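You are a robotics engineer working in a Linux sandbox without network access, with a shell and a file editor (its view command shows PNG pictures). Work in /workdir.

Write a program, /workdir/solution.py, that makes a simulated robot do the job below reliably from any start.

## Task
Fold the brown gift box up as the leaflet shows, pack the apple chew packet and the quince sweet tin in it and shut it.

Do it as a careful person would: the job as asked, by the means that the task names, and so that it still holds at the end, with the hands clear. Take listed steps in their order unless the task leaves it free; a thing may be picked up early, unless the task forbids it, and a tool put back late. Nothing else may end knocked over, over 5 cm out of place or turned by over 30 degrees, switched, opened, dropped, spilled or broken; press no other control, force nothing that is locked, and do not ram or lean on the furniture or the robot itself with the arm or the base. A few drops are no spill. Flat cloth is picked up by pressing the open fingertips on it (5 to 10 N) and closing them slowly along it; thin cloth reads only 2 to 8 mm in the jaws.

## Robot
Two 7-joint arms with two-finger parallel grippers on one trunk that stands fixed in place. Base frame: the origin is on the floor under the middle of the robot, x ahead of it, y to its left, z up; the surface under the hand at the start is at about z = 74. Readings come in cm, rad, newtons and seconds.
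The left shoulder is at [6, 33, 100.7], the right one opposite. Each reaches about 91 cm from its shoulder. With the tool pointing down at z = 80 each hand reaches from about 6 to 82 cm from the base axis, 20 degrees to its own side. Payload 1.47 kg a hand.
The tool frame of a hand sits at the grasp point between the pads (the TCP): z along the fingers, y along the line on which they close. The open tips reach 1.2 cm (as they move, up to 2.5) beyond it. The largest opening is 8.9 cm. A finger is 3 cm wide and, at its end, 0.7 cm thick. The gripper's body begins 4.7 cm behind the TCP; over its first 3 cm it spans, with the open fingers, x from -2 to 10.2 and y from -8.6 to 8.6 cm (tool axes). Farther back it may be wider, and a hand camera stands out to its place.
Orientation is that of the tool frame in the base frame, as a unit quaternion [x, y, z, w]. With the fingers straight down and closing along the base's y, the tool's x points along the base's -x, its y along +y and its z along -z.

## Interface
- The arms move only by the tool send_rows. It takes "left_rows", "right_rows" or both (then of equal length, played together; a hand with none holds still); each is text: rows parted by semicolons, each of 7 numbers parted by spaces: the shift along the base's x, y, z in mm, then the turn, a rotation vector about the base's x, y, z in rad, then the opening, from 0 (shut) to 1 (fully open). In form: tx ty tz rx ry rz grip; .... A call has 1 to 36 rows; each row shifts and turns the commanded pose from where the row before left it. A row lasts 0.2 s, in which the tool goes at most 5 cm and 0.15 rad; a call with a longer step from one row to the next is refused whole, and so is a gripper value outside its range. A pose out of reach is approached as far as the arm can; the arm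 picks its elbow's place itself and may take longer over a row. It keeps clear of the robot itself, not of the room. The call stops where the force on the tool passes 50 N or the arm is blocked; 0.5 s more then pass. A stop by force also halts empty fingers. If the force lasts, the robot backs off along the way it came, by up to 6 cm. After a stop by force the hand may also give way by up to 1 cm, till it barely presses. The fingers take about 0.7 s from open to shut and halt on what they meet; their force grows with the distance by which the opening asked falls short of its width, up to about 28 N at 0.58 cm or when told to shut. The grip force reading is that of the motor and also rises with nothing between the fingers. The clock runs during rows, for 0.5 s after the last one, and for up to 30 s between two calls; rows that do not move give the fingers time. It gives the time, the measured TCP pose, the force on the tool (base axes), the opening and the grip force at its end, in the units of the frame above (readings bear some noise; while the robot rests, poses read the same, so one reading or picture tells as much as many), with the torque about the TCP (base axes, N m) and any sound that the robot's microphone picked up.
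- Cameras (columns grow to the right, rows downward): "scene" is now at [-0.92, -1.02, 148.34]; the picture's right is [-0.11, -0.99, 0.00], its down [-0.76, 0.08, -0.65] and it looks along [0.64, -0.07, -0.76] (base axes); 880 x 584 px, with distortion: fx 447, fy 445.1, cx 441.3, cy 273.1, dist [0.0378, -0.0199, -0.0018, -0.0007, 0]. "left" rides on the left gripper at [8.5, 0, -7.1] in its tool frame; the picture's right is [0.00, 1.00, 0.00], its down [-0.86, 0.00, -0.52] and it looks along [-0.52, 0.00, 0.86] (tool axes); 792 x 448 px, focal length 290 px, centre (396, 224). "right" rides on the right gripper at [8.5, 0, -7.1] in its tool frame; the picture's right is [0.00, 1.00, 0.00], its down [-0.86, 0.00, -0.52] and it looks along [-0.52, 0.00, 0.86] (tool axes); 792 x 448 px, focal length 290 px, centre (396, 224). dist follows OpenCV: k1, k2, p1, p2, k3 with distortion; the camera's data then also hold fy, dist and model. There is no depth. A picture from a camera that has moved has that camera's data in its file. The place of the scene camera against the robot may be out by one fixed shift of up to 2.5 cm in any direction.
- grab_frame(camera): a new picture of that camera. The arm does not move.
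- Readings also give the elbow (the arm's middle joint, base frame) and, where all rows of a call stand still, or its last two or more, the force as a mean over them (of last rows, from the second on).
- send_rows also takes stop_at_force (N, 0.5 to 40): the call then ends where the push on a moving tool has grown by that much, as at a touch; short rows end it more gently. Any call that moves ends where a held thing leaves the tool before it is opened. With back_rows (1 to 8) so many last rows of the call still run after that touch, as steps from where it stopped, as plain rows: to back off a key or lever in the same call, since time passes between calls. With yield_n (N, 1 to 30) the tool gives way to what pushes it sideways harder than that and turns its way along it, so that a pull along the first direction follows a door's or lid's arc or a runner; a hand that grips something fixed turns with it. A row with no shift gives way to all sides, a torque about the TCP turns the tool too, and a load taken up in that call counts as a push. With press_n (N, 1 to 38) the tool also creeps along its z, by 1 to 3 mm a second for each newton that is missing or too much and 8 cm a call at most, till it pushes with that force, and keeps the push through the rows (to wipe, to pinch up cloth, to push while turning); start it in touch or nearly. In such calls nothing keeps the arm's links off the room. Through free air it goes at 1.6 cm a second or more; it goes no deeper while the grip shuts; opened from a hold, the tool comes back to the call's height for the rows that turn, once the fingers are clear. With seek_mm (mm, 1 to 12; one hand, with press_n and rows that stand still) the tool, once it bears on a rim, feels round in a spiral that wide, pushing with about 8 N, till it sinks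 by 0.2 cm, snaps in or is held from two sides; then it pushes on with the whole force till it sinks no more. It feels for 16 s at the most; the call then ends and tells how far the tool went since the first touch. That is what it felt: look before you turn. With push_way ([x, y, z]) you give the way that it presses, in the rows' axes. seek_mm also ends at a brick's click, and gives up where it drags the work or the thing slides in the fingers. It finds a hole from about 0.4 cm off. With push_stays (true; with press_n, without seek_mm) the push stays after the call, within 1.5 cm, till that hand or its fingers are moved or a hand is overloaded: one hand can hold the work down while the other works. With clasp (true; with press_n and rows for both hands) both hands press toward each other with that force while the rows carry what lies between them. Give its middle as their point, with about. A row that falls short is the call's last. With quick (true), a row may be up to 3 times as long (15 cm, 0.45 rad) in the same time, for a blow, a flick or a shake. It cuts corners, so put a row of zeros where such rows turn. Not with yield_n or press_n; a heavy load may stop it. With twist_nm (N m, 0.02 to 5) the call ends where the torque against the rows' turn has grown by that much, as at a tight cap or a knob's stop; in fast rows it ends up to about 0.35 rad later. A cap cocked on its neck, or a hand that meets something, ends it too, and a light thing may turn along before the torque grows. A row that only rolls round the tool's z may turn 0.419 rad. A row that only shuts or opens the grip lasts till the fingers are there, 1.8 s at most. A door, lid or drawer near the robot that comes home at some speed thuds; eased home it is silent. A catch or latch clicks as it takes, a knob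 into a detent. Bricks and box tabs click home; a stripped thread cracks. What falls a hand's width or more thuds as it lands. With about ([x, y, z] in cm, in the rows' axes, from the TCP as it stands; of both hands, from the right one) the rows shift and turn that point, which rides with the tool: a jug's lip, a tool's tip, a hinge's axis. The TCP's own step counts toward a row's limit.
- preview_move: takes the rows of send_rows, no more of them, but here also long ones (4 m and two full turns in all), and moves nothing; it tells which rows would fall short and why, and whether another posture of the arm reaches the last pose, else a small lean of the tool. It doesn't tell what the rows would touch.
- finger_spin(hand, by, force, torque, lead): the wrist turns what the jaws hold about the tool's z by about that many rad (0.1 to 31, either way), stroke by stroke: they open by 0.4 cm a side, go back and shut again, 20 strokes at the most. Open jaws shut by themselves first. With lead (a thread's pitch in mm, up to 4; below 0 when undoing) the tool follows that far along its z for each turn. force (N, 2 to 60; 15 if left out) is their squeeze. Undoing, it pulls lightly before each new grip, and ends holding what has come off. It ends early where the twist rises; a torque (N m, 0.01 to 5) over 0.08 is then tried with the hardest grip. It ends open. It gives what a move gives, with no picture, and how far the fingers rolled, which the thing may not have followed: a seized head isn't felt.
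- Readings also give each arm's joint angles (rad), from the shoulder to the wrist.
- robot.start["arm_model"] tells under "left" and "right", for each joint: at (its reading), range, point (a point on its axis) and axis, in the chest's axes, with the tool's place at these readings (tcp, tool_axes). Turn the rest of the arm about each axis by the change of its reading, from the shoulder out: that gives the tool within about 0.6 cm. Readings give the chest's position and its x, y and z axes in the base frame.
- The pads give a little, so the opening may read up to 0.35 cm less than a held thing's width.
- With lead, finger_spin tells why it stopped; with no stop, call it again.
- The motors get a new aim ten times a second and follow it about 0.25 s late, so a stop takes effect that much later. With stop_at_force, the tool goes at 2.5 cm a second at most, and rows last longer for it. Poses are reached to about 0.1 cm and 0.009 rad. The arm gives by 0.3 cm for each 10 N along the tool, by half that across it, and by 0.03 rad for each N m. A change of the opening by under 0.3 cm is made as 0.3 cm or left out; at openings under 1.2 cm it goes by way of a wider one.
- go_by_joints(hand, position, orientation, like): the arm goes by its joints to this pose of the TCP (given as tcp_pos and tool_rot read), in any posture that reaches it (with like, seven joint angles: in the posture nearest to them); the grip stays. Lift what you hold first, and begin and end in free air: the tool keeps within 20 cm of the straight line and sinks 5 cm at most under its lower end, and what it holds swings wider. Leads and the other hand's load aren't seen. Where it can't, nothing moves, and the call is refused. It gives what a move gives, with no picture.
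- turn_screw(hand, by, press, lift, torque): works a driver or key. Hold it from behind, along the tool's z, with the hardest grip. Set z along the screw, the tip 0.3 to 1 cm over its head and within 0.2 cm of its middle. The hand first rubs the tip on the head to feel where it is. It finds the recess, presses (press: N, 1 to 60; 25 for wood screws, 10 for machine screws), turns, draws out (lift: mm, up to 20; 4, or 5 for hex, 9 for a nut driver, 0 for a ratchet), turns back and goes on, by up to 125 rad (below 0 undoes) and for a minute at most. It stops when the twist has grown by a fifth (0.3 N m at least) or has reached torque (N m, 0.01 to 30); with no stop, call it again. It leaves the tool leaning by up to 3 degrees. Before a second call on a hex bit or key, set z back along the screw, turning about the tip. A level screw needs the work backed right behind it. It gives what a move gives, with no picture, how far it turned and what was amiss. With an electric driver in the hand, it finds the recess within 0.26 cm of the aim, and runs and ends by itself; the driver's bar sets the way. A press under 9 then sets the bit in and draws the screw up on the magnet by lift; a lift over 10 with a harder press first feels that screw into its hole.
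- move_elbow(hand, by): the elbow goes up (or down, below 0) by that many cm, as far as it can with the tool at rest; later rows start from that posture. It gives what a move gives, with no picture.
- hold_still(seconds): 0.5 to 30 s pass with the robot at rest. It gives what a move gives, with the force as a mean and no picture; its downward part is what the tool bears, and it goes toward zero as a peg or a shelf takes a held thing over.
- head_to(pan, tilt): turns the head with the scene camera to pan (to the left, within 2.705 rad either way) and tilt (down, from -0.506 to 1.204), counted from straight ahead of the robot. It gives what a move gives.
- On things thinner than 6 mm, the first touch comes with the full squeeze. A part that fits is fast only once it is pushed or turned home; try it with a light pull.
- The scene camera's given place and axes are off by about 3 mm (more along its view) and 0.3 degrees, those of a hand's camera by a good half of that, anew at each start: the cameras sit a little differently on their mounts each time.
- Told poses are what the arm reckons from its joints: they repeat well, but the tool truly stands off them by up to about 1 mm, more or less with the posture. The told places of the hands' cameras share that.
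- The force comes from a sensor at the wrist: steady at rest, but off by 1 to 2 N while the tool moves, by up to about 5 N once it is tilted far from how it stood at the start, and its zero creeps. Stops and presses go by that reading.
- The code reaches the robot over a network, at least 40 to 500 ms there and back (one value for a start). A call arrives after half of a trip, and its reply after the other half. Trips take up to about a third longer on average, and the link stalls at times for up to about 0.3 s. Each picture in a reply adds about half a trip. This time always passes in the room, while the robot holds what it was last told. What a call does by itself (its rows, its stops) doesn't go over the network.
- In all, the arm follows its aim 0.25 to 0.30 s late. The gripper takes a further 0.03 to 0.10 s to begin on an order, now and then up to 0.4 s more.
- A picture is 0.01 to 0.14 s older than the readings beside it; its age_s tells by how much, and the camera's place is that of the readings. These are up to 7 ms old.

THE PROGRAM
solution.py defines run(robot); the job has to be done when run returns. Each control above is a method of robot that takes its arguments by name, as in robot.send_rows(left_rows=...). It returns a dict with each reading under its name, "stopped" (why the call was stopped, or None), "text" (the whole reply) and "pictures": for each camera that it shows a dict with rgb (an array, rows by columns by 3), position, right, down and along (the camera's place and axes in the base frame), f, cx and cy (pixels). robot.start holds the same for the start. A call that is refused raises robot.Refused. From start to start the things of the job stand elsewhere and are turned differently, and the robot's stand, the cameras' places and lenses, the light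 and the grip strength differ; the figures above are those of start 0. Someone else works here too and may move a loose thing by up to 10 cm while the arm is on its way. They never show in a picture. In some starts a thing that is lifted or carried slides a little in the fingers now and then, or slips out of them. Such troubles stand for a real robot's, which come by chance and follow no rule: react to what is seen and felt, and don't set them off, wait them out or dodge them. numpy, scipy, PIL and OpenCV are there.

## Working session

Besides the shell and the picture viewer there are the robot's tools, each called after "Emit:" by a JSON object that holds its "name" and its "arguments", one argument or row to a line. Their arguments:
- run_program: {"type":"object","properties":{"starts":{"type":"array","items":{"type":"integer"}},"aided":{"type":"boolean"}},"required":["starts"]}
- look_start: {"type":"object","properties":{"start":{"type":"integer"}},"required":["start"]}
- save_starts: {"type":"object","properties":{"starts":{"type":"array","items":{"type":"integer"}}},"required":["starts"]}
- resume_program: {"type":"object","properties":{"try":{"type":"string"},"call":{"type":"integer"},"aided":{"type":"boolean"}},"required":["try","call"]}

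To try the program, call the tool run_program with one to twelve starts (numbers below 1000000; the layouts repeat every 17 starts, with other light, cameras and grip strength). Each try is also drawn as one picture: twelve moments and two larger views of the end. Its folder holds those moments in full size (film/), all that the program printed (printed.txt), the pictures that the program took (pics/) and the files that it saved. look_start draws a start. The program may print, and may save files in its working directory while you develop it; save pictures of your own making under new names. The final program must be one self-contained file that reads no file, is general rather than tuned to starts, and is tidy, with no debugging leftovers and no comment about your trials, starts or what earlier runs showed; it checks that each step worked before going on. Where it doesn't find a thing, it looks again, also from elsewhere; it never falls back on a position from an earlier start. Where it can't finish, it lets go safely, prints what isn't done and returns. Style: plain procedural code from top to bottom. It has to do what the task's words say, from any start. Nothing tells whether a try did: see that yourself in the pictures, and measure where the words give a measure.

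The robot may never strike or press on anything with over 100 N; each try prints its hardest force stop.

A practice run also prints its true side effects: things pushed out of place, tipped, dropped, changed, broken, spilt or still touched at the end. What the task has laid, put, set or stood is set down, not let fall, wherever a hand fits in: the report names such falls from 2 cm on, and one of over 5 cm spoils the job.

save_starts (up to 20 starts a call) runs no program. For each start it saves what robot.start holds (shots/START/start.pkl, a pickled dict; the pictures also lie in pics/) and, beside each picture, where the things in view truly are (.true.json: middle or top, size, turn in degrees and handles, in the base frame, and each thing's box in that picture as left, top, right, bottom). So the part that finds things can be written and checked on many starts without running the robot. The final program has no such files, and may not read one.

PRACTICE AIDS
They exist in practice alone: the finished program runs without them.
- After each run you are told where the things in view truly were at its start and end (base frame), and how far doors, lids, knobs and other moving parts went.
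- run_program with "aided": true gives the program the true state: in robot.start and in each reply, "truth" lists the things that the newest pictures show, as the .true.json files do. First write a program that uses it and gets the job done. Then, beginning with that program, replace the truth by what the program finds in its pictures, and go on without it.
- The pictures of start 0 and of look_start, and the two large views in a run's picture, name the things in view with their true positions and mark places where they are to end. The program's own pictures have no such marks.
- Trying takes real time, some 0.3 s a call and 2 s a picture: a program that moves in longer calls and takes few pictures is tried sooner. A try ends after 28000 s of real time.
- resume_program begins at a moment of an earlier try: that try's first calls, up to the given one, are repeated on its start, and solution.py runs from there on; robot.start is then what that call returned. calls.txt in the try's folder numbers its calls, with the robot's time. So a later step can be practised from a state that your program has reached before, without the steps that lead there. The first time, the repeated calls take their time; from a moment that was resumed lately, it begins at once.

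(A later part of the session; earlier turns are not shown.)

```bash
cd /workdir && ls && cat lib0.py
```

```text
dry.py
e1.py
e2.py
e3.py
e4.py
lib0.py
pics
rep.py
runs
shots
solution.py
start0
tmp
tools.py
import numpy as np, cv2, json, pickle
from scipy.spatial.transform import Rotation as Rot
np.set_printoptions(precision=2, suppress=True, linewidth=170)
S = {}
HANDS = ('left', 'right')
DOWN = np.array([[-1., 0, 0], [0, 1, 0], [0, 0, -1]])
CAM_P = np.array([8.5, 0, -7.1])
CAM_R = np.array([[0, 1, 0], [-0.8555, 0, -0.5178], [-0.5178, 0, 0.8555]]).T
X, Y, Z = np.eye(3)

def unit(v):
    v = np.asarray(v, float); return v / np.linalg.norm(v)

def rot(axis, deg):
    return Rot.from_rotvec(unit(axis) * np.radians(deg)).as_matrix()

def note(r):
    S['r'] = r
    return r

def pose(h):
    r = S['r']
    return np.array(r[h + '_tcp_pos'], float), Rot.from_quat(r[h + '_tool_rot']).as_matrix()

def begin(robot):
    S['robot'] = robot; note(robot.start)
    S['grip'] = {h: min(1, robot.start[h + '_width'] / 8.88) for h in HANDS}
    S['cmd'] = {h: pose(h) for h in HANDS}

JP = np.array([[0, 0, 0], [0, 0, 0], [0, 0, 29.3], [5.25, 0, 29.3], [-2.5, 0, 63.55], [-2.5, 0, 63.55], [-10.1, 0, 73.25], [-10.1, 0, 88.23]])
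LIM = np.array([[-3.054, 3.054], [-2.02, 2.06], [-3.054, 3.054], [-0.05, 3.159], [-3.054, 3.054], [-1.658, 3.107], [-3.054, 3.054]])
def fk(h, q):
    s = -1 if h == 'left' else 1
    R = np.eye(3); p = np.array([6, -33. * s, 100.7]); P = []; A = []
    for j in range(7):
        c, n = np.cos(q[j]), np.sin(q[j])
        P.append(p)
        if j % 2: A.append(R[:, 1]); R = R @ np.array([[c, 0, n], [0, 1, 0], [-n, 0, c]])
        else: A.append(s * R[:, 2]); R = R @ np.array([[c, -s * n, 0], [s * n, c, 0], [0, 0, 1]])
        p = p + R @ (JP[j + 1] - JP[j])
    return p, R * [-1, -1, 1], np.array(P), np.array(A)

def ik(h, p, R, q0, rest=None, n=80):
    q = np.array(q0, float); rest = np.array(q0 if rest is None else rest, float)
    for i in range(n):
        p1, R1, P, A = fk(h, q)
        e = np.r_[(p - p1) / 30, Rot.from_matrix(R @ R1.T).as_rotvec()]
        J = np.c_[np.cross(A, p1 - P) / 30, A].T
        Ji = J.T @ np.linalg.inv(J @ J.T + 1e-3 * np.eye(6))
        d = Ji @ e + (0.3 if i < n - 15 else 0) * (np.eye(7) - Ji @ J) @ ((rest - q) * [1, 1, 1, 0, .3, 0, 0])
        q = q + d / max(1, np.abs(d).max() / 0.3)
        q[6] = (q[6] + np.pi) % (2 * np.pi) - np.pi
        q[:6] = np.clip(q[:6], LIM[:6, 0], LIM[:6, 1])
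    return q, np.linalg.norm(e)

def posture(h, p, R):
    s = -1 if h == 'left' else 1
    a = s * np.arctan2(p[1] + 33 * s, p[0] - 6)
    return ik(h, np.array(p, float), R, [a, 0.3, 0, 1.7, 0, 1.2, 0])

def jump(h, p, R):
    q, e = posture(h, p, R)
    r = note(S['robot'].go_by_joints(hand=h, position=[float(x) for x in p], orientation=[float(x) for x in Rot.from_matrix(R).as_quat()], like=[float(x) for x in q]))
    S['cmd'][h] = (np.array(p, float), R)
    return r

def go(targets, step=4.0, turn=0.13, **kw):
    n = 1; D = {}
    for h, (p, R, g) in targets.items():
        p0, R0 = pose(h)
        d = np.array(p) - p0; w = Rot.from_matrix(R @ R0.T).as_rotvec()
        n = max(n, int(np.ceil(np.linalg.norm(d) / step)), int(np.ceil(np.linalg.norm(w) / turn)))
        D[h] = (d, w, S['grip'][h] if g is None else g); S['grip'][h] = D[h][2]
    left = n
    while left > 0:
        k = min(36, left); left -= k
        a = {h + '_rows': ';'.join(['%.3f %.3f %.3f %.5f %.5f %.5f %.3f' % (*(d * 10 / n), *(w / n), g)] * k) for h, (d, w, g) in D.items()}
        r = note(S['robot'].send_rows(**a, **kw))
        if r['stopped']: print('stopped', r['stopped']); break
    for k in r:
        if 'reach' in k: print(k, r[k])
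    return r

def cam_pose(eye, at, up):
    z = unit(np.array(at, float) - eye); y = -np.array(up, float); y = unit(y - z * (y @ z)); x = np.cross(y, z)
    R = np.stack([x, y, z], 1) @ CAM_R.T
    R = Rot.from_matrix(R).as_matrix()
    return np.array(eye) - R @ CAM_P, R

def grab(c):
    r = S['robot'].grab_frame(camera=c)
    S['g'] = r
    return r['pictures'][c]

def angles(r=None):
    r = r or S['r']
    t = r.get('truth', [])
    if isinstance(t, dict): t = t.get('things', t)
    out = []
    for a in t:
        if a['name'] == 'brown gift box': out.append('box %s %s t%s' % (a['centre'], a['yaw'], a['tilt']))
        if 'now' in a and abs(a['now']) > 0.4: out.append('%s=%g' % (a['name'][15:], a['now']))
    return ', '.join(out)

def say(tag, h):
    r = S['r']
    print(tag, h[0], np.array(r[h + '_tcp_pos']), 'F', np.array(r[h + '_force']), '|', angles(), [(k, v) for k, v in r.items() if 'sound' in k or 'hear' in k] or '')

def tool(az, lean=0, lean_az=0):
    a = np.radians(lean_az)
    return rot([-np.sin(a), np.cos(a), 0], lean) @ rot(Z, az - 180) @ DOWN

def tip_z(w):
    return 5.5 * np.sqrt(1 - ((w / 2 - 0.9) / 5.5) ** 2) - 3.01

def low(R, w):
    c = np.array([[x, y, tip_z(w)] for x in (-1.5, 1.5) for y in (-w / 2 - .47, w / 2 + .47)]) @ R.T
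    return c[:, 2].min()

def path(ways, step=4.0, turn=0.13, **kw):
    """ways: hand -> list of (p, R, g); lists of equal length"""
    hs = list(ways); rows = {h: [] for h in hs}
    cur = {h: S['cmd'][h] for h in hs}
    for k in range(len(ways[hs[0]])):
        n = 1; D = {}
        for h in hs:
            p, R, g = ways[h][k]
            p = np.array(p, float)
            d = p - cur[h][0]; w = Rot.from_matrix(R @ cur[h][1].T).as_rotvec()
            n = max(n, int(np.ceil(np.linalg.norm(d) / step - 1e-6)), int(np.ceil(np.linalg.norm(w) / turn - 1e-6)))
            if g is not None: S['grip'][h] = g
            D[h] = (d, w, S['grip'][h]); cur[h] = (p, R)
        for h, (d, w, g) in D.items():
            rows[h] += ['%.3f %.3f %.3f %.5f %.5f %.5f %.4f' % (*(d * 10 / n), *(w / n), g)] * n
    N = len(rows[hs[0]])
    for i in range(0, N, 36):
        r = note(S['robot'].send_rows(**{h + '_rows': ';'.join(rows[h][i:i + 36]) for h in hs}, **kw))
        bad = [k for k in r if 'reach' in k]
        for k in bad: print(k, r[k])
        if r['stopped']:
            if 'stop_at_force' not in kw: print('stopped', r['stopped'])
            for h in hs: S['cmd'][h] = pose(h)
            return r
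    for h in hs: S['cmd'][h] = pose(h) if bad else cur[h]
    return r

def move(h, p=None, R=None, g=None, by=None, **kw):
    p0, R0 = S['cmd'][h]
    if by is not None: p = p0 + np.array(by)
    return path({h: [(p0 if p is None else p, R0 if R is None else R, g)]}, **kw)

def B(u, v, z=0):
    c, s = np.cos(S['yaw']), np.sin(S['yaw'])
    return np.array([S['C'][0] + c * u - s * v, S['C'][1] + s * u + c * v, 74 + z])

def press(h, n):
    g = S['grip'][h]
    r = note(S['robot'].send_rows(**{h + '_rows': ';'.join(['0 0 0 0 0 0 %.4f' % g] * 3)}, press_n=n, push_way=[0, 0, -1], push_stays=True))
    S['cmd'][h] = pose(h)
    return r

def at(target, R, point, g=None):
    return (np.array(target, float) - R @ np.array(point, float), R, g)

def ang(name, r=None):
    for a in (r or S['r'])['truth']:
        if a['name'] == 'brown gift box ' + name: return a['now']

def snap(*a, **k):
    if type(S['robot']).__name__ == 'Sim': S['robot'].snap(*a, **k)
```

```bash
cd /workdir && cat rep.py && cat e3.py && cat tools.py
```

```text
"""Own rough replica (from measurements) of the blank and the two grippers, with the robot's calls."""
import sys, pickle, json, runpy, numpy as np, mujoco, cv2, time
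from scipy.spatial import ConvexHull
from lib0 import fk, ik, HANDS, Rot, rot, X, Y, Z, CAM_P, CAM_R
T = 0.28
def mir(p): return [(u, -v) for u, v in p]
def sym(p): return p + mir(p)[::-1]
EAR = [(5.68, 8.495), (11.33, 8.495), (11.15, 11.0), (9.75, 13.5), (6.0, 13.5), (5.68, 13.15)]
WING = [(11.78, 7.71), (21.5, 7.71), (19.7, 13.0), (16.3, 13.0), (14.8, 12.0), (13.4, 10.7), (12.3, 9.4), (11.9, 8.5)]
# name, parent, pivot(u,v), axis(u,v), polygons, crease length
PAN = [('base', None, (0, 0), None, [sym([(-5.41, 7.93), (5.41, 7.93)])] + [f([(a, 7.93), (b, 7.93), (b, 8.38), (a, 8.38)]) for f in (list, mir) for a, b in ((-5.41, -3.95), (-1.7, 1.7), (3.95, 5.41))] + [f([(-5.41, 8.38), (5.41, 8.38), (5.41, 8.84), (-5.41, 8.84)]) for f in (list, mir)], 0),
       ('front wall', 'base', (-5.41, 0), (0, 1), [f([(-5.41, 1.1), (-11.58, 1.1), (-11.58, 8.495), (-5.41, 8.495)]) for f in (list, mir)] + [sym([(-5.41, 1.1), (-10.5, 1.1)])], 17),
       ('back wall', 'base', (5.41, 0), (0, -1), [sym([(5.41, 8.495), (11.52, 8.495)])], 17),
       ('lid', 'back wall', (11.52, 0), (0, -1), [sym([(11.52, 7.71), (22.03, 7.71)])], 15.4),
       ('tuck flap', 'lid', (22.03, 0), (0, -1), [sym([(22.03, 7.3), (25.6, 7.3), (26.7, 6.9), (27.4, 6.1), (27.6, 5.2)])], 14.6)]
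for n, f, s in (('left ', list, 1), ('right ', mir, -1)):
    PAN += [(n + 'front ear', 'front wall', (0, s * 8.495), (s, 0), [f([(-u, v) for u, v in EAR])], 5.65),
            (n + 'back ear', 'back wall', (0, s * 8.495), (s, 0), [f(EAR)], 5.65),
            (n + 'lid wing', 'lid', (0, s * 7.71), (s, 0), [f(WING)], 9.7),
            (n + 'outer wall', 'base', (0, s * 8.84), (s, 0), [f([(-5.55, 8.84), (5.55, 8.84), (5.55, 14.94), (-5.55, 14.94)])], 10.8),
            (n + 'wall top', n + 'outer wall', (0, s * 14.94), (s, 0), [f([(-5.17, 14.94), (5.17, 14.94), (5.15, 15.625), (-5.15, 15.625)])], 10.3),
            (n + 'inner wall', n + 'wall top', (0, s * 15.625), (s, 0), [f([(-5.15, 15.625), (5.15, 15.625), (4.82, 21.55), (-4.82, 21.55)])] + [f([(k * 1.9, 21.55), (k * 3.75, 21.55), (k * 3.6, 21.72), (k * 2.05, 21.72)]) for k in (1, -1)], 10.3)]
def hull3(pts): return np.array(pts, float)
def prism(yz, hx): return [(x, y, z) for y, z in yz for x in (-hx, hx)]
def disc(y, z, r): return [(y + r * np.cos(a), z + r * np.sin(a)) for a in np.arange(8) * np.pi / 4]
def boxp(x0, x1, y0, y1, z0, z1): return [(x, y, z) for x in (x0, x1) for y in (y0, y1) for z in (z0, z1)]
def ring(rx, ry, z): return [(rx * np.sign(np.cos(a)) * abs(np.cos(a)) ** .6, ry * np.sign(np.sin(a)) * abs(np.sin(a)) ** .6, z) for a in (np.arange(12) + .5) * np.pi / 6]
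def cyl(r, z0, z1): return [(r * np.cos(a), r * np.sin(a), z) for a in np.arange(10) * np.pi / 5 for z in (z0, z1)]
class Sim:
    class Refused(Exception): pass
    def __init__(s, n=8, box=None, edge=None, mu=0.6, mut=0.4, soft=1.0, yld=19, init=None):
        st = pickle.load(open(f'shots/{n}/start.pkl', 'rb')); tr = {t['name']: t for t in json.load(open(f'shots/{n}/pics/000_scene.true.json'))['things']}
        b = tr['brown gift box']; box = box or (b['centre'][0], b['centre'][1], b['yaw'] + 90); s.edge = edge or (45 if n % 17 in (2, 3) else 40)
        s.meshes = {}; s.cols = {}
        def G(name, pts, col, extra=''):
            s.meshes[name] = np.array(pts, float) / 100; s.cols[name] = col
            return f'<geom name="{name}" type="mesh" mesh="{name}" {extra}/>'
        def panel(name, pp):
            nm, par, pv, ax, polys, L = next(p for p in PAN if p[0] == name)
            if par is None: x = f'<body name="base" pos="{box[0]/100} {box[1]/100} {.74+T/200}" euler="0 0 {box[2]}"><freejoint/>'
            else:
                k = 1.25 * soft * L / 17 * 57.3 / 100
                lo, hi = (-10, 100) if 'top' in nm else (-100, 175)
                x = f'<body name="{nm}" pos="{(pv[0]-pp[0])/100} {(pv[1]-pp[1])/100} 0"><joint name="{nm}" axis="{ax[0]} {ax[1]} 0" stiffness="{k}" damping="{k*.02}" armature="2e-5" frictionloss="{.017*soft*L/17}" range="{lo} {hi}" solreffriction="0.004 1" solimpfriction=".99 .999 .001"/>'
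            for i, p in enumerate(polys):
                x += G(f'{nm}#{i}', [(u - pv[0], v - pv[1], z) for u, v in p for z in (-T / 2, T / 2)], (200, 165, 110) if 'inner' not in nm and 'ear' not in nm else (215, 140, 90) if 'ear' in nm else (190, 180, 100), f'density="170" friction="{mut}"')
            for p in PAN:
                if p[1] == nm: x += panel(p[0], pv)
            return x + '</body>'
        w = panel('base', (0, 0)); eq = ''; act = ''
        for nm, key, col in (('packet', 'apple chew packet', (60, 160, 60)), ('tin', 'quince sweet tin', (230, 200, 30))):
            t = tr[key]; a, c, h = np.array(t['size']) / 2
            w += f'<body name="{nm}" pos="{t["centre"][0]/100} {t["centre"][1]/100} .749" euler="0 0 {t["yaw"]}"><freejoint/>' + G(nm, boxp(-a, a, -c, c, -h, h), col, 'mass=".05" friction=".5"') + '</body>'
        for hi, h in enumerate(HANDS):
            ex = f'priority="1" friction="{mu}" contype="{2<<hi}" conaffinity="{1|(4>>hi)}" mass="0.01"'
            q = Rot.from_quat(st[h + '_tool_rot']).as_quat()[[3, 0, 1, 2]]; p = np.array(st[h + '_tcp_pos']) / 100
            w += f'<body name="{h}" gravcomp="1" pos="{p[0]} {p[1]} {p[2]}" quat="{q[0]} {q[1]} {q[2]} {q[3]}"><joint name="{h}" type="free"/><inertial pos="0 0 0" mass="1" diaginertia=".005 .005 .005"/>'
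            w += G(h + ':body', ring(1.8, 4.4, -4.7) + ring(2.1, 5.2, -6) + ring(3.4, 4.3, -15), (235, 235, 235), ex) + G(h + ':wrist', cyl(4, -15, -29), (220, 220, 220), ex)
            w += G(h + ':plug', boxp(-5.8, -2.5, -1.6, 1.6, -12.6, -8), (70, 70, 70), ex) + G(h + ':cam', [(x, y, z) for x, z in ((7, -7.4), (9.3, -6.2), (11, -8.9), (8.8, -10.2)) for y in (-1.6, 1.6)], (70, 70, 70), ex)
            w += G(h + ':stalk', [(x, y, z) for x, z in ((3, -11.9), (3, -13), (8.4, -9.6), (7.8, -8.6)) for y in (-.6, .6)], (70, 70, 70), ex)
            for k in (1, -1):
                m = lambda pts: [(x, k * y, z) for x, y, z in pts]; f = f'{h}{k}'
                w += f'<body gravcomp="1" pos="0 {k*.035} -.0907"><joint name="{f}a" axis="{k} 0 0" armature=".002" damping=".15" range="-1 50"/>' + G(f + ':knuckle', m(prism(disc(0, 0, .5) + [(5.1, 2.2), (4.9, 1.8)] + disc(3.55, 4.2, .5), .6)), (50, 50, 50), ex)
                w += f'<body gravcomp="1" pos="0 {k*.03547} .04204"><joint name="{f}b" axis="{-k} 0 0" armature=".002"/>' + G(f + ':bracket', m(prism(disc(0, 0, .55) + disc(-1.5, 1.5, .55) + [(-1.35, 2.3)], .95)), (50, 50, 50), ex)
                w += G(f + ':rib', m(boxp(-.8, .8, -2.12, -1.35, 1.5, 5.35)), (50, 50, 50), ex) + G(f + ':pad', m(boxp(-1.5, 1.5, -2.6, -2.12, 2.25, 6.06)), (30, 30, 90), ex) + '</body></body>'
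                w += f'<body gravcomp="1" pos="0 {k*.02} -.0757"><joint name="{f}c" axis="{k} 0 0" armature=".002"/>' + G(f + ':link', m(prism(disc(0, 0, .5) + disc(3.55, 4.2, .55), 1.5)), (50, 50, 50), ex) + '</body>'
                for j in 'abc':
                    if (k, j) != (1, 'a'): eq += f'<joint joint1="{f}{j}" joint2="{h}1a" solref=".002 1" solimp=".99 .999 .001"/>'
            act += f'<position name="{h}" joint="{h}1a" kp="55" forcerange="-2.9 2.9"/>'
            w += '</body>'
        ms = ''.join(f'<mesh name="{n}" vertex="{" ".join("%.6f" % x for x in p.ravel())}"/>' for n, p in s.meshes.items())
        xml = f'''<mujoco><option timestep="0.001" integrator="implicitfast" cone="elliptic" impratio="10"><flag multiccd="enable"/></option>
        <default><geom solref="0.003 1" solimp="0.98 0.999 0.0005"/></default><asset>{ms}</asset><worldbody>
        <geom name="table" type="box" size=".4 .62 .02" pos="{s.edge/100+.4} 0 .72" friction="{mut}"/><geom name="leaflet" type="box" size=".002 .22 .16" euler="0 25 0" pos="{s.edge/100+.555} 0 .885"/>{w}</worldbody><equality>{eq}</equality><actuator>{act}</actuator></mujoco>'''
        s.m = m = mujoco.MjModel.from_xml_string(xml); s.d = d = mujoco.MjData(m)
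        s.names = [p[0] for p in PAN[1:]]; s.qa = np.array([m.joint(n).qposadr[0] for n in s.names]); s.yld = np.radians(yld)
        for n, a in (init or {}).items(): d.qpos[m.joint(n).qposadr[0]] = m.qpos_spring[m.joint(n).qposadr[0]] = np.radians(a)
        s.hb = {h: m.body(h).id for h in HANDS}; s.hd = {h: m.joint(h).dofadr[0] for h in HANDS}
        for h in HANDS: m.dof_damping[s.hd[h]:s.hd[h] + 3] = 120; m.dof_damping[s.hd[h] + 3:s.hd[h] + 6] = .8
        s.cmd = {h: s.pose(h) for h in HANDS}; s.aim = {h: s.pose(h) for h in HANDS}; s.g = {h: 1. for h in HANDS}; s.ga = dict(s.g); s.F = {h: np.zeros(3) for h in HANDS}; s.Mo = dict(s.F)
        s.q = {h: np.array(st[h + '_joint angles']) for h in HANDS}; s.stay = {}; s.n = 0; s.shots = []; s.hits = {}; s.maxa = {}
        s.gn = [m.geom(i).name for i in range(m.ngeom)]; s.st = st; s.start = s.out(); s.start['pictures'] = st['pictures']
    def pose(s, h): return s.d.xpos[s.hb[h]] * 100, s.d.xmat[s.hb[h]].reshape(3, 3).copy()
    def width(s, h): return 2 * (0.9 + 5.5 * np.sin(0.7008 - s.d.joint(h + '1a').qpos[0]))
    def tick(s):
        """10 ms"""
        m, d = s.m, s.d
        for h in HANDS:
            s.ga[h] += np.clip(s.g[h] - s.ga[h], -.0143, .0143)
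            d.actuator(h).ctrl = 0.7008 - np.arcsin((s.ga[h] * 4.445 - .9) / 5.5) + (.05 if s.ga[h] < 1e-3 else 0)
            if h in s.stay:
                n, way = s.stay[h]; s.cmd[h] = (s.cmd[h][0] + way * np.clip(.002 * (n + s.F[h] @ way), -.016, .016), s.cmd[h][1])
            p, R = s.aim[h]; s.aim[h] = (p + (s.cmd[h][0] - p) * .15, Rot.from_rotvec(Rot.from_matrix(s.cmd[h][1] @ R.T).as_rotvec() * .15).as_matrix() @ R)
        for i in range(2):
            for h in HANDS:
                p, R = s.pose(h); e = s.aim[h][0] - p; z = R[:, 2]; E = s.aim[h][1] @ R.T
                f = 45 * e - 20 * z * (e @ z); t = 16.5 * np.array([E[2, 1] - E[1, 2], E[0, 2] - E[2, 0], E[1, 0] - E[0, 1]])
                d.xfrc_applied[s.hb[h]] = np.r_[f, t]; s.F[h] = -(f - 120 * d.qvel[s.hd[h]:s.hd[h] + 3]); s.Mo[h] = -t
            mujoco.mj_step(m, d, 5)
            q = d.qpos[s.qa]; m.qpos_spring[s.qa] = np.clip(m.qpos_spring[s.qa], q - s.yld, q + s.yld)
    def watch(s):
        for c in s.d.contact:
            a, b = s.gn[c.geom1], s.gn[c.geom2]
            for x, y in ((a, b), (b, a)):
                if ':' in x and (':' in y or x.split(':')[1] not in ('pad', 'rib') or y == 'leaflet'): s.hits[(x, y.split('#')[0])] = 1; break
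    def out(s, stopped=None):
        s.n += 1; d = s.d; r = {'stopped': stopped, 'text': '', 'clock': d.time, 'pictures': {}, 'head pan, tilt': [0, .87]}
        if s.hits: print('  [rep] call', s.n, 'HITS', ' '.join(a + '>' + b for a, b in s.hits)); s.hits = {}
        for h in HANDS:
            p, R = s.pose(h)
            r.update({h + '_tcp_pos': p.round(2).tolist(), h + '_tool_rot': Rot.from_matrix(R).as_quat().tolist(), h + '_force': s.F[h].round(1).tolist(), h + '_mean force': s.F[h].round(2).tolist(), h + '_moment': s.Mo[h].round(2).tolist(), h + '_width': round(s.width(h), 2), h + '_grip_force': abs(d.actuator(h).force[0]) * 9.6, h + '_joint angles': s.q[h].tolist()})
        tr = []
        for b, n, off in (('base', 'brown gift box', -90), ('packet', 'apple chew packet', 0), ('tin', 'quince sweet tin', 0)):
            R = d.body(b).xmat.reshape(3, 3); tr.append({'name': n, 'centre': (d.body(b).xpos * 100).round(2).tolist(), 'yaw': round(np.degrees(np.arctan2(R[1, 0], R[0, 0])) + off, 1), 'tilt': round(np.degrees(np.arccos(min(1, R[2, 2]))))})
        for n, a in zip(s.names, d.qpos[s.qa]): tr.append({'name': 'brown gift box ' + n, 'now': round(np.degrees(a), 1)})
        r['truth'] = tr
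        return r
    def links(s, h):
        p, R, P, A = fk(h, s.q[h]); return [(P[0], P[3], 6), (P[3], P[4], 5.5), (P[4], P[6] - R[:, 2] * 9.7, 5), (P[6] - R[:, 2] * 9.7, P[6], 4.2), (P[6], p - R[:, 2] * 8, 3.5)]
    def arms(s, hs):
        for h in hs:
            q, e = ik(h, *s.cmd[h], s.q[h], n=10); P = fk(h, q)[2]; st = np.linalg.norm(P[4] - P[0])
            if e > 3e-3 or st > 63.8: s.hits[(h, 'reach')] = 1
            if abs(q[6]) > 2.97 or abs(q[6] - s.q[h][6]) > 3: s.hits[(h, 'j7')] = 1
            s.q[h] = q
        t = np.linspace(0, 1, 7)[:, None]; L = [[(a + t * (b - a), r) for a, b, r in s.links(h)] for h in HANDS]
        for i, (A, ra) in enumerate(L[0]):
            for j, (Bq, rb) in enumerate(L[1]):
                if np.linalg.norm(A[:, None] - Bq[None], axis=2).min() < ra + rb + 1: s.hits[('left link%d' % i, 'right link%d' % j)] = 1
        for h, l in zip(HANDS, L):
            for i, (A, r) in enumerate(l[:4]):
                if ((A[:, 2] - r < 75) & (A[:, 0] + r > s.edge)).any(): s.hits[(h + ' link%d' % i, 'table')] = 1
    def send_rows(s, left_rows=None, right_rows=None, stop_at_force=None, press_n=None, push_way=None, push_stays=False, **k):
        rows = {h: np.array([r.split() for r in t.split(';')], float) for h, t in (('left', left_rows), ('right', right_rows)) if t}
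        for h, a in rows.items():
            assert len(a) <= 36 and np.linalg.norm(a[:, :3], axis=1).max() <= 50.01 and np.linalg.norm(a[:, 3:6], axis=1).max() <= .1501
            s.stay.pop(h, None)
            if press_n: s.stay[h] = (press_n, np.array(push_way, float) / np.linalg.norm(push_way) if push_way else s.cmd[h][1][:, 2])
        F0 = {h: s.F[h].copy() for h in rows}; stopped = None
        for i in range(len(a)):
            n = 20 if not stop_at_force else int(max(20, max(np.linalg.norm(rows[h][i, :3]) for h in rows) * 4))
            for j in range(n):
                for h in rows:
                    r = rows[h][i]; s.g[h] = r[6]; p, R = s.cmd[h]; s.cmd[h] = (p + r[:3] / 10 / n, Rot.from_rotvec(r[3:6] / n).as_matrix() @ R)
                    if np.linalg.norm(s.F[h]) > 50: stopped = 'force'
                    if stop_at_force and r[:3].any() and -(s.F[h] - F0[h]) @ r[:3] / np.linalg.norm(r[:3]) > stop_at_force: stopped = 'touch'
                if stopped: break
                s.tick()
                if j % 5 == 0: s.watch()
            s.arms(rows)
            if stopped:
                for h in rows: s.cmd[h] = s.pose(h)
                break
        for j in range(50): s.tick()
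        s.watch()
        if press_n and not push_stays:
            for h in rows: s.stay.pop(h)
        return s.out(stopped)
    def hold_still(s, seconds):
        for j in range(int(min(seconds, 1) * 100)): s.tick()
        return s.out()
    def go_by_joints(s, hand, position, orientation, like=None):
        h = hand; s.stay.pop(h, None); s.cmd[h] = s.aim[h] = (np.array(position, float), Rot.from_quat(orientation).as_matrix())
        a = s.m.joint(h).qposadr[0]; s.d.qpos[a:a + 7] = np.r_[np.array(position) / 100, np.array(orientation)[[3, 0, 1, 2]]]; mujoco.mj_forward(s.m, s.d)
        s.q[h], e = ik(h, *s.cmd[h], like)
        if e > 1e-3: s.hits[(h, 'jump reach')] = 1
        return s.hold_still(.2)
    def head_to(s, **k): return s.out()
    def move_elbow(s, **k): return s.out()
    def grab_frame(s, camera):
        r = s.out(); r['pictures'] = {camera: s.st['pictures'][camera]}; return r
    def draw(s, eye, at, f=900, W=400, H=330):
        eye = np.array(eye, float); z = np.array(at) - eye; z /= np.linalg.norm(z); x = np.cross(z, Z); x /= np.linalg.norm(x); y = np.cross(z, x); C = np.stack([x, y, z])
        im = np.full((H, W, 3), 245, np.uint8); zb = np.zeros((H, W)); m, d = s.m, s.d; yy, xx = np.mgrid[:H, :W]; ids = np.full((H, W), -1)
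        obj = [(np.array(boxp(s.edge, s.edge + 45, -40, 40, 72, 74), float), (170, 185, 200))]
        for n, col in s.cols.items():
            g = m.geom(n); k = g.dataid[0]; V = m.mesh_vert[m.mesh_vertadr[k]:m.mesh_vertadr[k] + m.mesh_vertnum[k]]
            obj.append(((V @ d.geom_xmat[g.id].reshape(3, 3).T + d.geom_xpos[g.id]) * 100, col))
        for i, (V, col) in enumerate(obj):
            Hh = ConvexHull(V); c = (V - eye) @ C.T
            if c[:, 2].min() < 5: continue
            uv = c[:, :2] / c[:, 2:] * f + [W / 2, H / 2]
            for t, e in zip(Hh.simplices, Hh.equations):
                if e[:3] @ eye + e[3] <= 1e-6: continue
                a = np.clip(np.floor(uv[t].min(0)).astype(int), 0, [W, H]); b = np.clip(np.ceil(uv[t].max(0)).astype(int) + 1, 0, [W, H])
                if (b <= a).any(): continue
                k = np.zeros((b - a)[::-1], np.uint8); cv2.fillConvexPoly(k, ((uv[t] - a) * 16).astype(np.int32), 1, 8, 4); sl = np.s_[a[1]:b[1], a[0]:b[0]]
                nc = C @ e[:3]; iz = -(nc[0] * (xx[sl] - W / 2) / f + nc[1] * (yy[sl] - H / 2) / f + nc[2]) / (e[:3] @ eye + e[3]); iz = np.minimum(iz, 1 / c[t, 2].min())
                k = (k > 0) & (iz > zb[sl]); zb[sl][k] = iz[k]; ids[sl][k] = i; im[sl][k] = np.array(col) * (.7 + .3 * e[:3] @ [-.5, .33, .8])
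        im[1:, 1:][(ids[1:, 1:] != ids[:-1, 1:]) | (ids[1:, 1:] != ids[1:, :-1])] //= 2
        return im
    def snap(s, tag='', views=((-70, -25, 45),), zc=8, f=900):
        c = s.d.body('base').xpos * 100 + [2, 0, zc]
        for v in views:
            im = s.draw(c + v, c, f); cv2.putText(im, tag, (4, 14), 0, .5, (200, 0, 0), 1); s.shots.append(im)
    def sheet(s, path='tmp/rep.png', cols=4):
        if not s.shots: return
        a = s.shots + [s.shots[0] * 0] * (-len(s.shots) % cols)
        cv2.imwrite(path, np.vstack([np.hstack(a[i:i + cols]) for i in range(0, len(a), cols)])[:, :, ::-1])
if __name__ == '__main__':
    sim = Sim(int(sys.argv[1]), **eval('dict(%s)' % (sys.argv[2] if len(sys.argv) > 2 else ''))); t = time.time()
    try: runpy.run_path('solution.py')['run'](sim)
    finally: sim.sheet(); print('sim %.0f s in %.0f s' % (sim.d.time, time.time() - t))
def run(robot):
    begin(robot)
    S['C'] = [55.8, -1.7]; S['yaw'] = 0
    RL = tool(0, 32, 65); RR = tool(180)
    jump('left', [52, 30, 100], tool(0))
    jump('right', [45, -25, 100], tool(90))
    grab('scene')
    move('right', R=tool(135))
    F = np.array([-1.5, 0, tip_z(0)])
    path({'left': [(B(2, -2, 7.5), RL, 0)], 'right': [at(B(-13, -2.5, 5), RR, F, 0)]})
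    r = move('left', by=[0, 0, -4.5]); 
    press('left', 28); say('press', 'left')
    S['C'] = [56.2, -1.8]
    go = lambda *a, **k: path({'right': list(a)}, **k)
    go(at(B(-12.5, -2.5, 1), RR, F), at(B(-12.3, -2.5, -.03), RR, F), at(B(-11.6, -2.5, -.05), RR, F), step=.5); say('bite', 'right')
    def M():
        r = S['r']; f = -np.array(r['right_force']); t = np.radians(ang('front wall') or 0)
        return 6.26 * (f[0] * np.sin(t) + f[2] * np.cos(t))
    def pushed(d, n, way):
        r = note(robot.send_rows(right_rows=';'.join(['%f %f %f 0 0 0 0' % tuple(np.array(d) * 10 / n)] * n), press_n=11, push_way=way))
        S['cmd']['right'] = pose('right'); say('M %.1f' % M(), 'right')
    pushed([0, 0, 0], 3, [1, 0, 0])
    last = 0
    for a in (5, 10, 15, 20, 25, 30, 40):
        a0, a1 = np.radians([last, a]); last = a
        pushed([6.26 * (np.cos(a0) - np.cos(a1)), 0, 6.26 * (np.sin(a1) - np.sin(a0))], 4, [float(np.cos(a0)), 0, -float(np.sin(a0))])
    move('right', by=[-2, 0, 0], step=.3); say('free', 'right')
    note(robot.hold_still(seconds=5)); say('5s', 'right')
    if (ang('front wall') or 0) < 6: return
    def P(a):
        rad = 6.2; a = np.radians(a)
        return at(B(-5.32 - rad * np.cos(a) - .15 * np.sin(a), -2.5, rad * np.sin(a) + .15 - .15 * np.cos(a) - .55), RR, F)
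    last = ang('front wall')
    go(at(B(-13.5, -2.5, 2), RR, F), at(B(-13.5, -2.5, .1), RR, F))
    for a in (last, 30, 40, 50, 60, 50, 40, 30, 60, 75, 90, 80, 70, 60, 50, 70, 90):
        go(*[P(b) for b in np.linspace(last, a, 4)[1:]]); last = a
        say('a %g M %.1f' % (a, M()), 'right')
    for d in (1, 1, 1):
        move('right', by=[d, 0, -d * .4]); say('on', 'right')
    for d in (1, 1, 1, 2):
        move('right', by=[-d, 0, 0]); say('back', 'right')
    note(robot.hold_still(seconds=10)); say('10s', 'right')
import pickle, json, numpy as np, cv2
def ray(p,u,v):
    fy=p.get('fy',p['f'])
    if 'dist' in p and p['dist'] is not None:
        K=np.array([[p['f'],0,p['cx']],[0,fy,p['cy']],[0,0,1.]])
        x,y=cv2.undistortPoints(np.array([[[u,v]]],float),K,np.array(p['dist'],float))[0,0]
    else: x,y=(u-p['cx'])/p['f'],(v-p['cy'])/fy
    return x*np.array(p['right'])+y*np.array(p['down'])+np.array(p['along'])
def onz(p,u,v,z):
    d=ray(p,u,v); o=np.array(p['position']); return o+d*(z-o[2])/d[2]
def proj(p,P):
    P=np.asarray(P,float); d=P-np.array(p['position'])
    z=d@np.array(p['along']); x=d@np.array(p['right'])/z; y=d@np.array(p['down'])/z
    if 'dist' in p and p['dist'] is not None:
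        k1,k2,p1,p2,k3=p['dist']; r2=x*x+y*y; g=1+k1*r2+k2*r2*r2+k3*r2**3
        x,y=x*g+2*p1*x*y+p2*(r2+2*x*x), y*g+p1*(r2+2*y*y)+2*p2*x*y
    return np.stack([p['f']*x+p['cx'],p.get('fy',p['f'])*y+p['cy']],-1)
def loadpic(path):
    p=json.load(open(path.replace('.png','.json'))); p['rgb']=cv2.imread(path)[:,:,::-1].copy(); return p
def ortho(p,C,yaw,u0,u1,v0,v1,s,z):
    """picture with u up and v to the left, s px per cm"""
    u=u1-(np.arange(int((u1-u0)*s))+.5)/s; v=v1-(np.arange(int((v1-v0)*s))+.5)/s
    U,V=np.meshgrid(u,v,indexing='ij'); c,n=np.cos(yaw),np.sin(yaw)
    P=np.stack([C[0]+c*U-n*V,C[1]+n*U+c*V,np.full_like(U,z)],-1)
    m=proj(p,P).astype(np.float32)
    return cv2.remap(p['rgb'],m[...,0],m[...,1],cv2.INTER_CUBIC)
def grid(im,u1,v1,s,step=1):
    im=im.copy()
    for k in range(int(np.ceil(u1-im.shape[0]/s)),int(u1)+1):
        y=int(round((u1-k)*s)); cv2.putText(im,str(k),(2,y+4),0,.4,(0,0,255),1)
        for j in range(int(np.ceil(v1-im.shape[1]/s)),int(v1)+1):
            cv2.circle(im,(int(round((v1-j)*s)),y),1,(0,0,255),-1)
    for j in range(int(np.ceil(v1-im.shape[1]/s)),int(v1)+1):
        cv2.putText(im,str(j),(int((v1-j)*s)-8,12),0,.4,(0,0,255),1)
    return im
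```

View /workdir/start0/pics/000_scene.png

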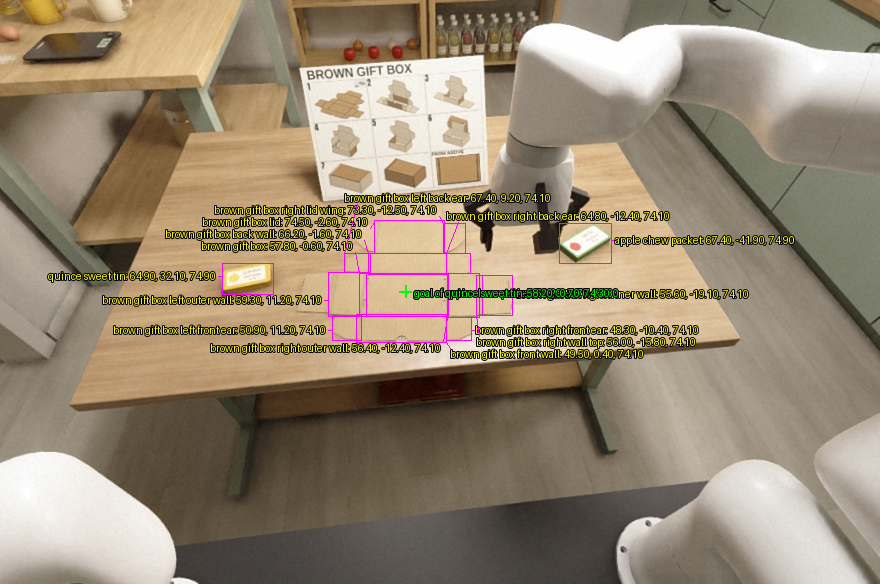

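```bash
cd /workdir && ls tmp runs runs/* | head -120; cat e4.py; cat start0/pics/000_scene.true.json | head -c 5000
```

```text
runs:
002_start8
003_start8
004_start8
005_start8
006_start8
007_start8
008_start8
009_start8
010_start8
011_start8
012_start8

runs/002_start8:
calls.txt
film
film.png
pics
printed.txt
solution.py

runs/003_start8:
calls.txt
film
film.png
pics
printed.txt
solution.py

runs/004_start8:
calls.txt
film
film.png
pics
printed.txt
solution.py

runs/005_start8:
calls.txt
film
film.png
pics
printed.txt
solution.py

runs/006_start8:
calls.txt
film
film.png
pics
printed.txt
solution.py

runs/007_start8:
calls.txt
film
film.png
grip_-90_0.pkl
grip_-90_1.pkl
grip_0_0.5.pkl
grip_0_0.pkl
grip_0_1.pkl
grip_90_0.pkl
grip_90_1.pkl
pics
printed.txt
solution.py

runs/008_start8:
calls.txt
film
film.png
pics
printed.txt
solution.py

runs/009_start8:
calls.txt
film
film.png
pics
printed.txt
solution.py

runs/010_start8:
calls.txt
film
film.png
pics
printed.txt
solution.py

runs/011_start8:
calls.txt
film
film.png
pics
printed.txt
solution.py

runs/012_start8:
calls.txt
film
film.png
pics
printed.txt
solution.py

tmp:
a.png
b.png
rep.png
sc0.png
sc12.png
sc16.png
sc4.png
sc8.png
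def touchdown(h, xy, R, g, zguess):
    move(h, [xy[0], xy[1], zguess + 1.5], R, g)
    move(h, [xy[0], xy[1], zguess + .35], R, g)
    r = move(h, by=[0, 0, -1.2], step=.06, stop_at_force=2.5)
    r = move(h, by=[0, 0, -.15])
    p, R1 = pose(h)
    move(h, by=[0, 0, 1.5])
    return p, R1, r

def run(robot):
    begin(robot)
    jump('right', [55, -35, 100], tool(0))
    xy = [52, -36]
    for g, lz, leans in [(.5, 90, (0, 5, 10, 20, 30, 40, 50, 60)), (0, 90, (0, 10, 30, 45)), (0, 180, (5, 10, 20, 30, 45, 60))]:
        for lean in leans:
            R = tool(0, -lean if lz == 90 else lean, lz); w = g * 8.88
            p, R1, r = touchdown('right', xy, R, g, 74 - low(R, w))
            print(g, lz, lean, 'w', r['right_width'], 'dir', np.round(-R1[2], 4).tolist(), 'h %.3f model %.3f' % (p[2] - 74, -low(R1, r['right_width'])), r['right_force'])
    move('right', [50, -15, 100], tool(90), 0)
    p, R = cam_pose([50,2,101],[50,-15,101],[0,0,1])
    print(p, posture('left', p, R))
    jump('left', [50, 30, 100], tool(-90))
    move('left', p + [0, 15, 0], R); move('left', p, R)
    for az, g in [(90,0),(90,1),(0,1),(0,.5),(0,0),(-90,0),(-90,1)]:
        move('right', [50,-15,100], tool(az), g); note(robot.hold_still(seconds=.7))
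        pic = grab('left')
        pickle.dump((pic, pose('right'), S['r']['right_width']), open('grip_%d_%g.pkl' % (az, g), 'wb'))cat: start0/pics/000_scene.true.json: No such file or directory
```

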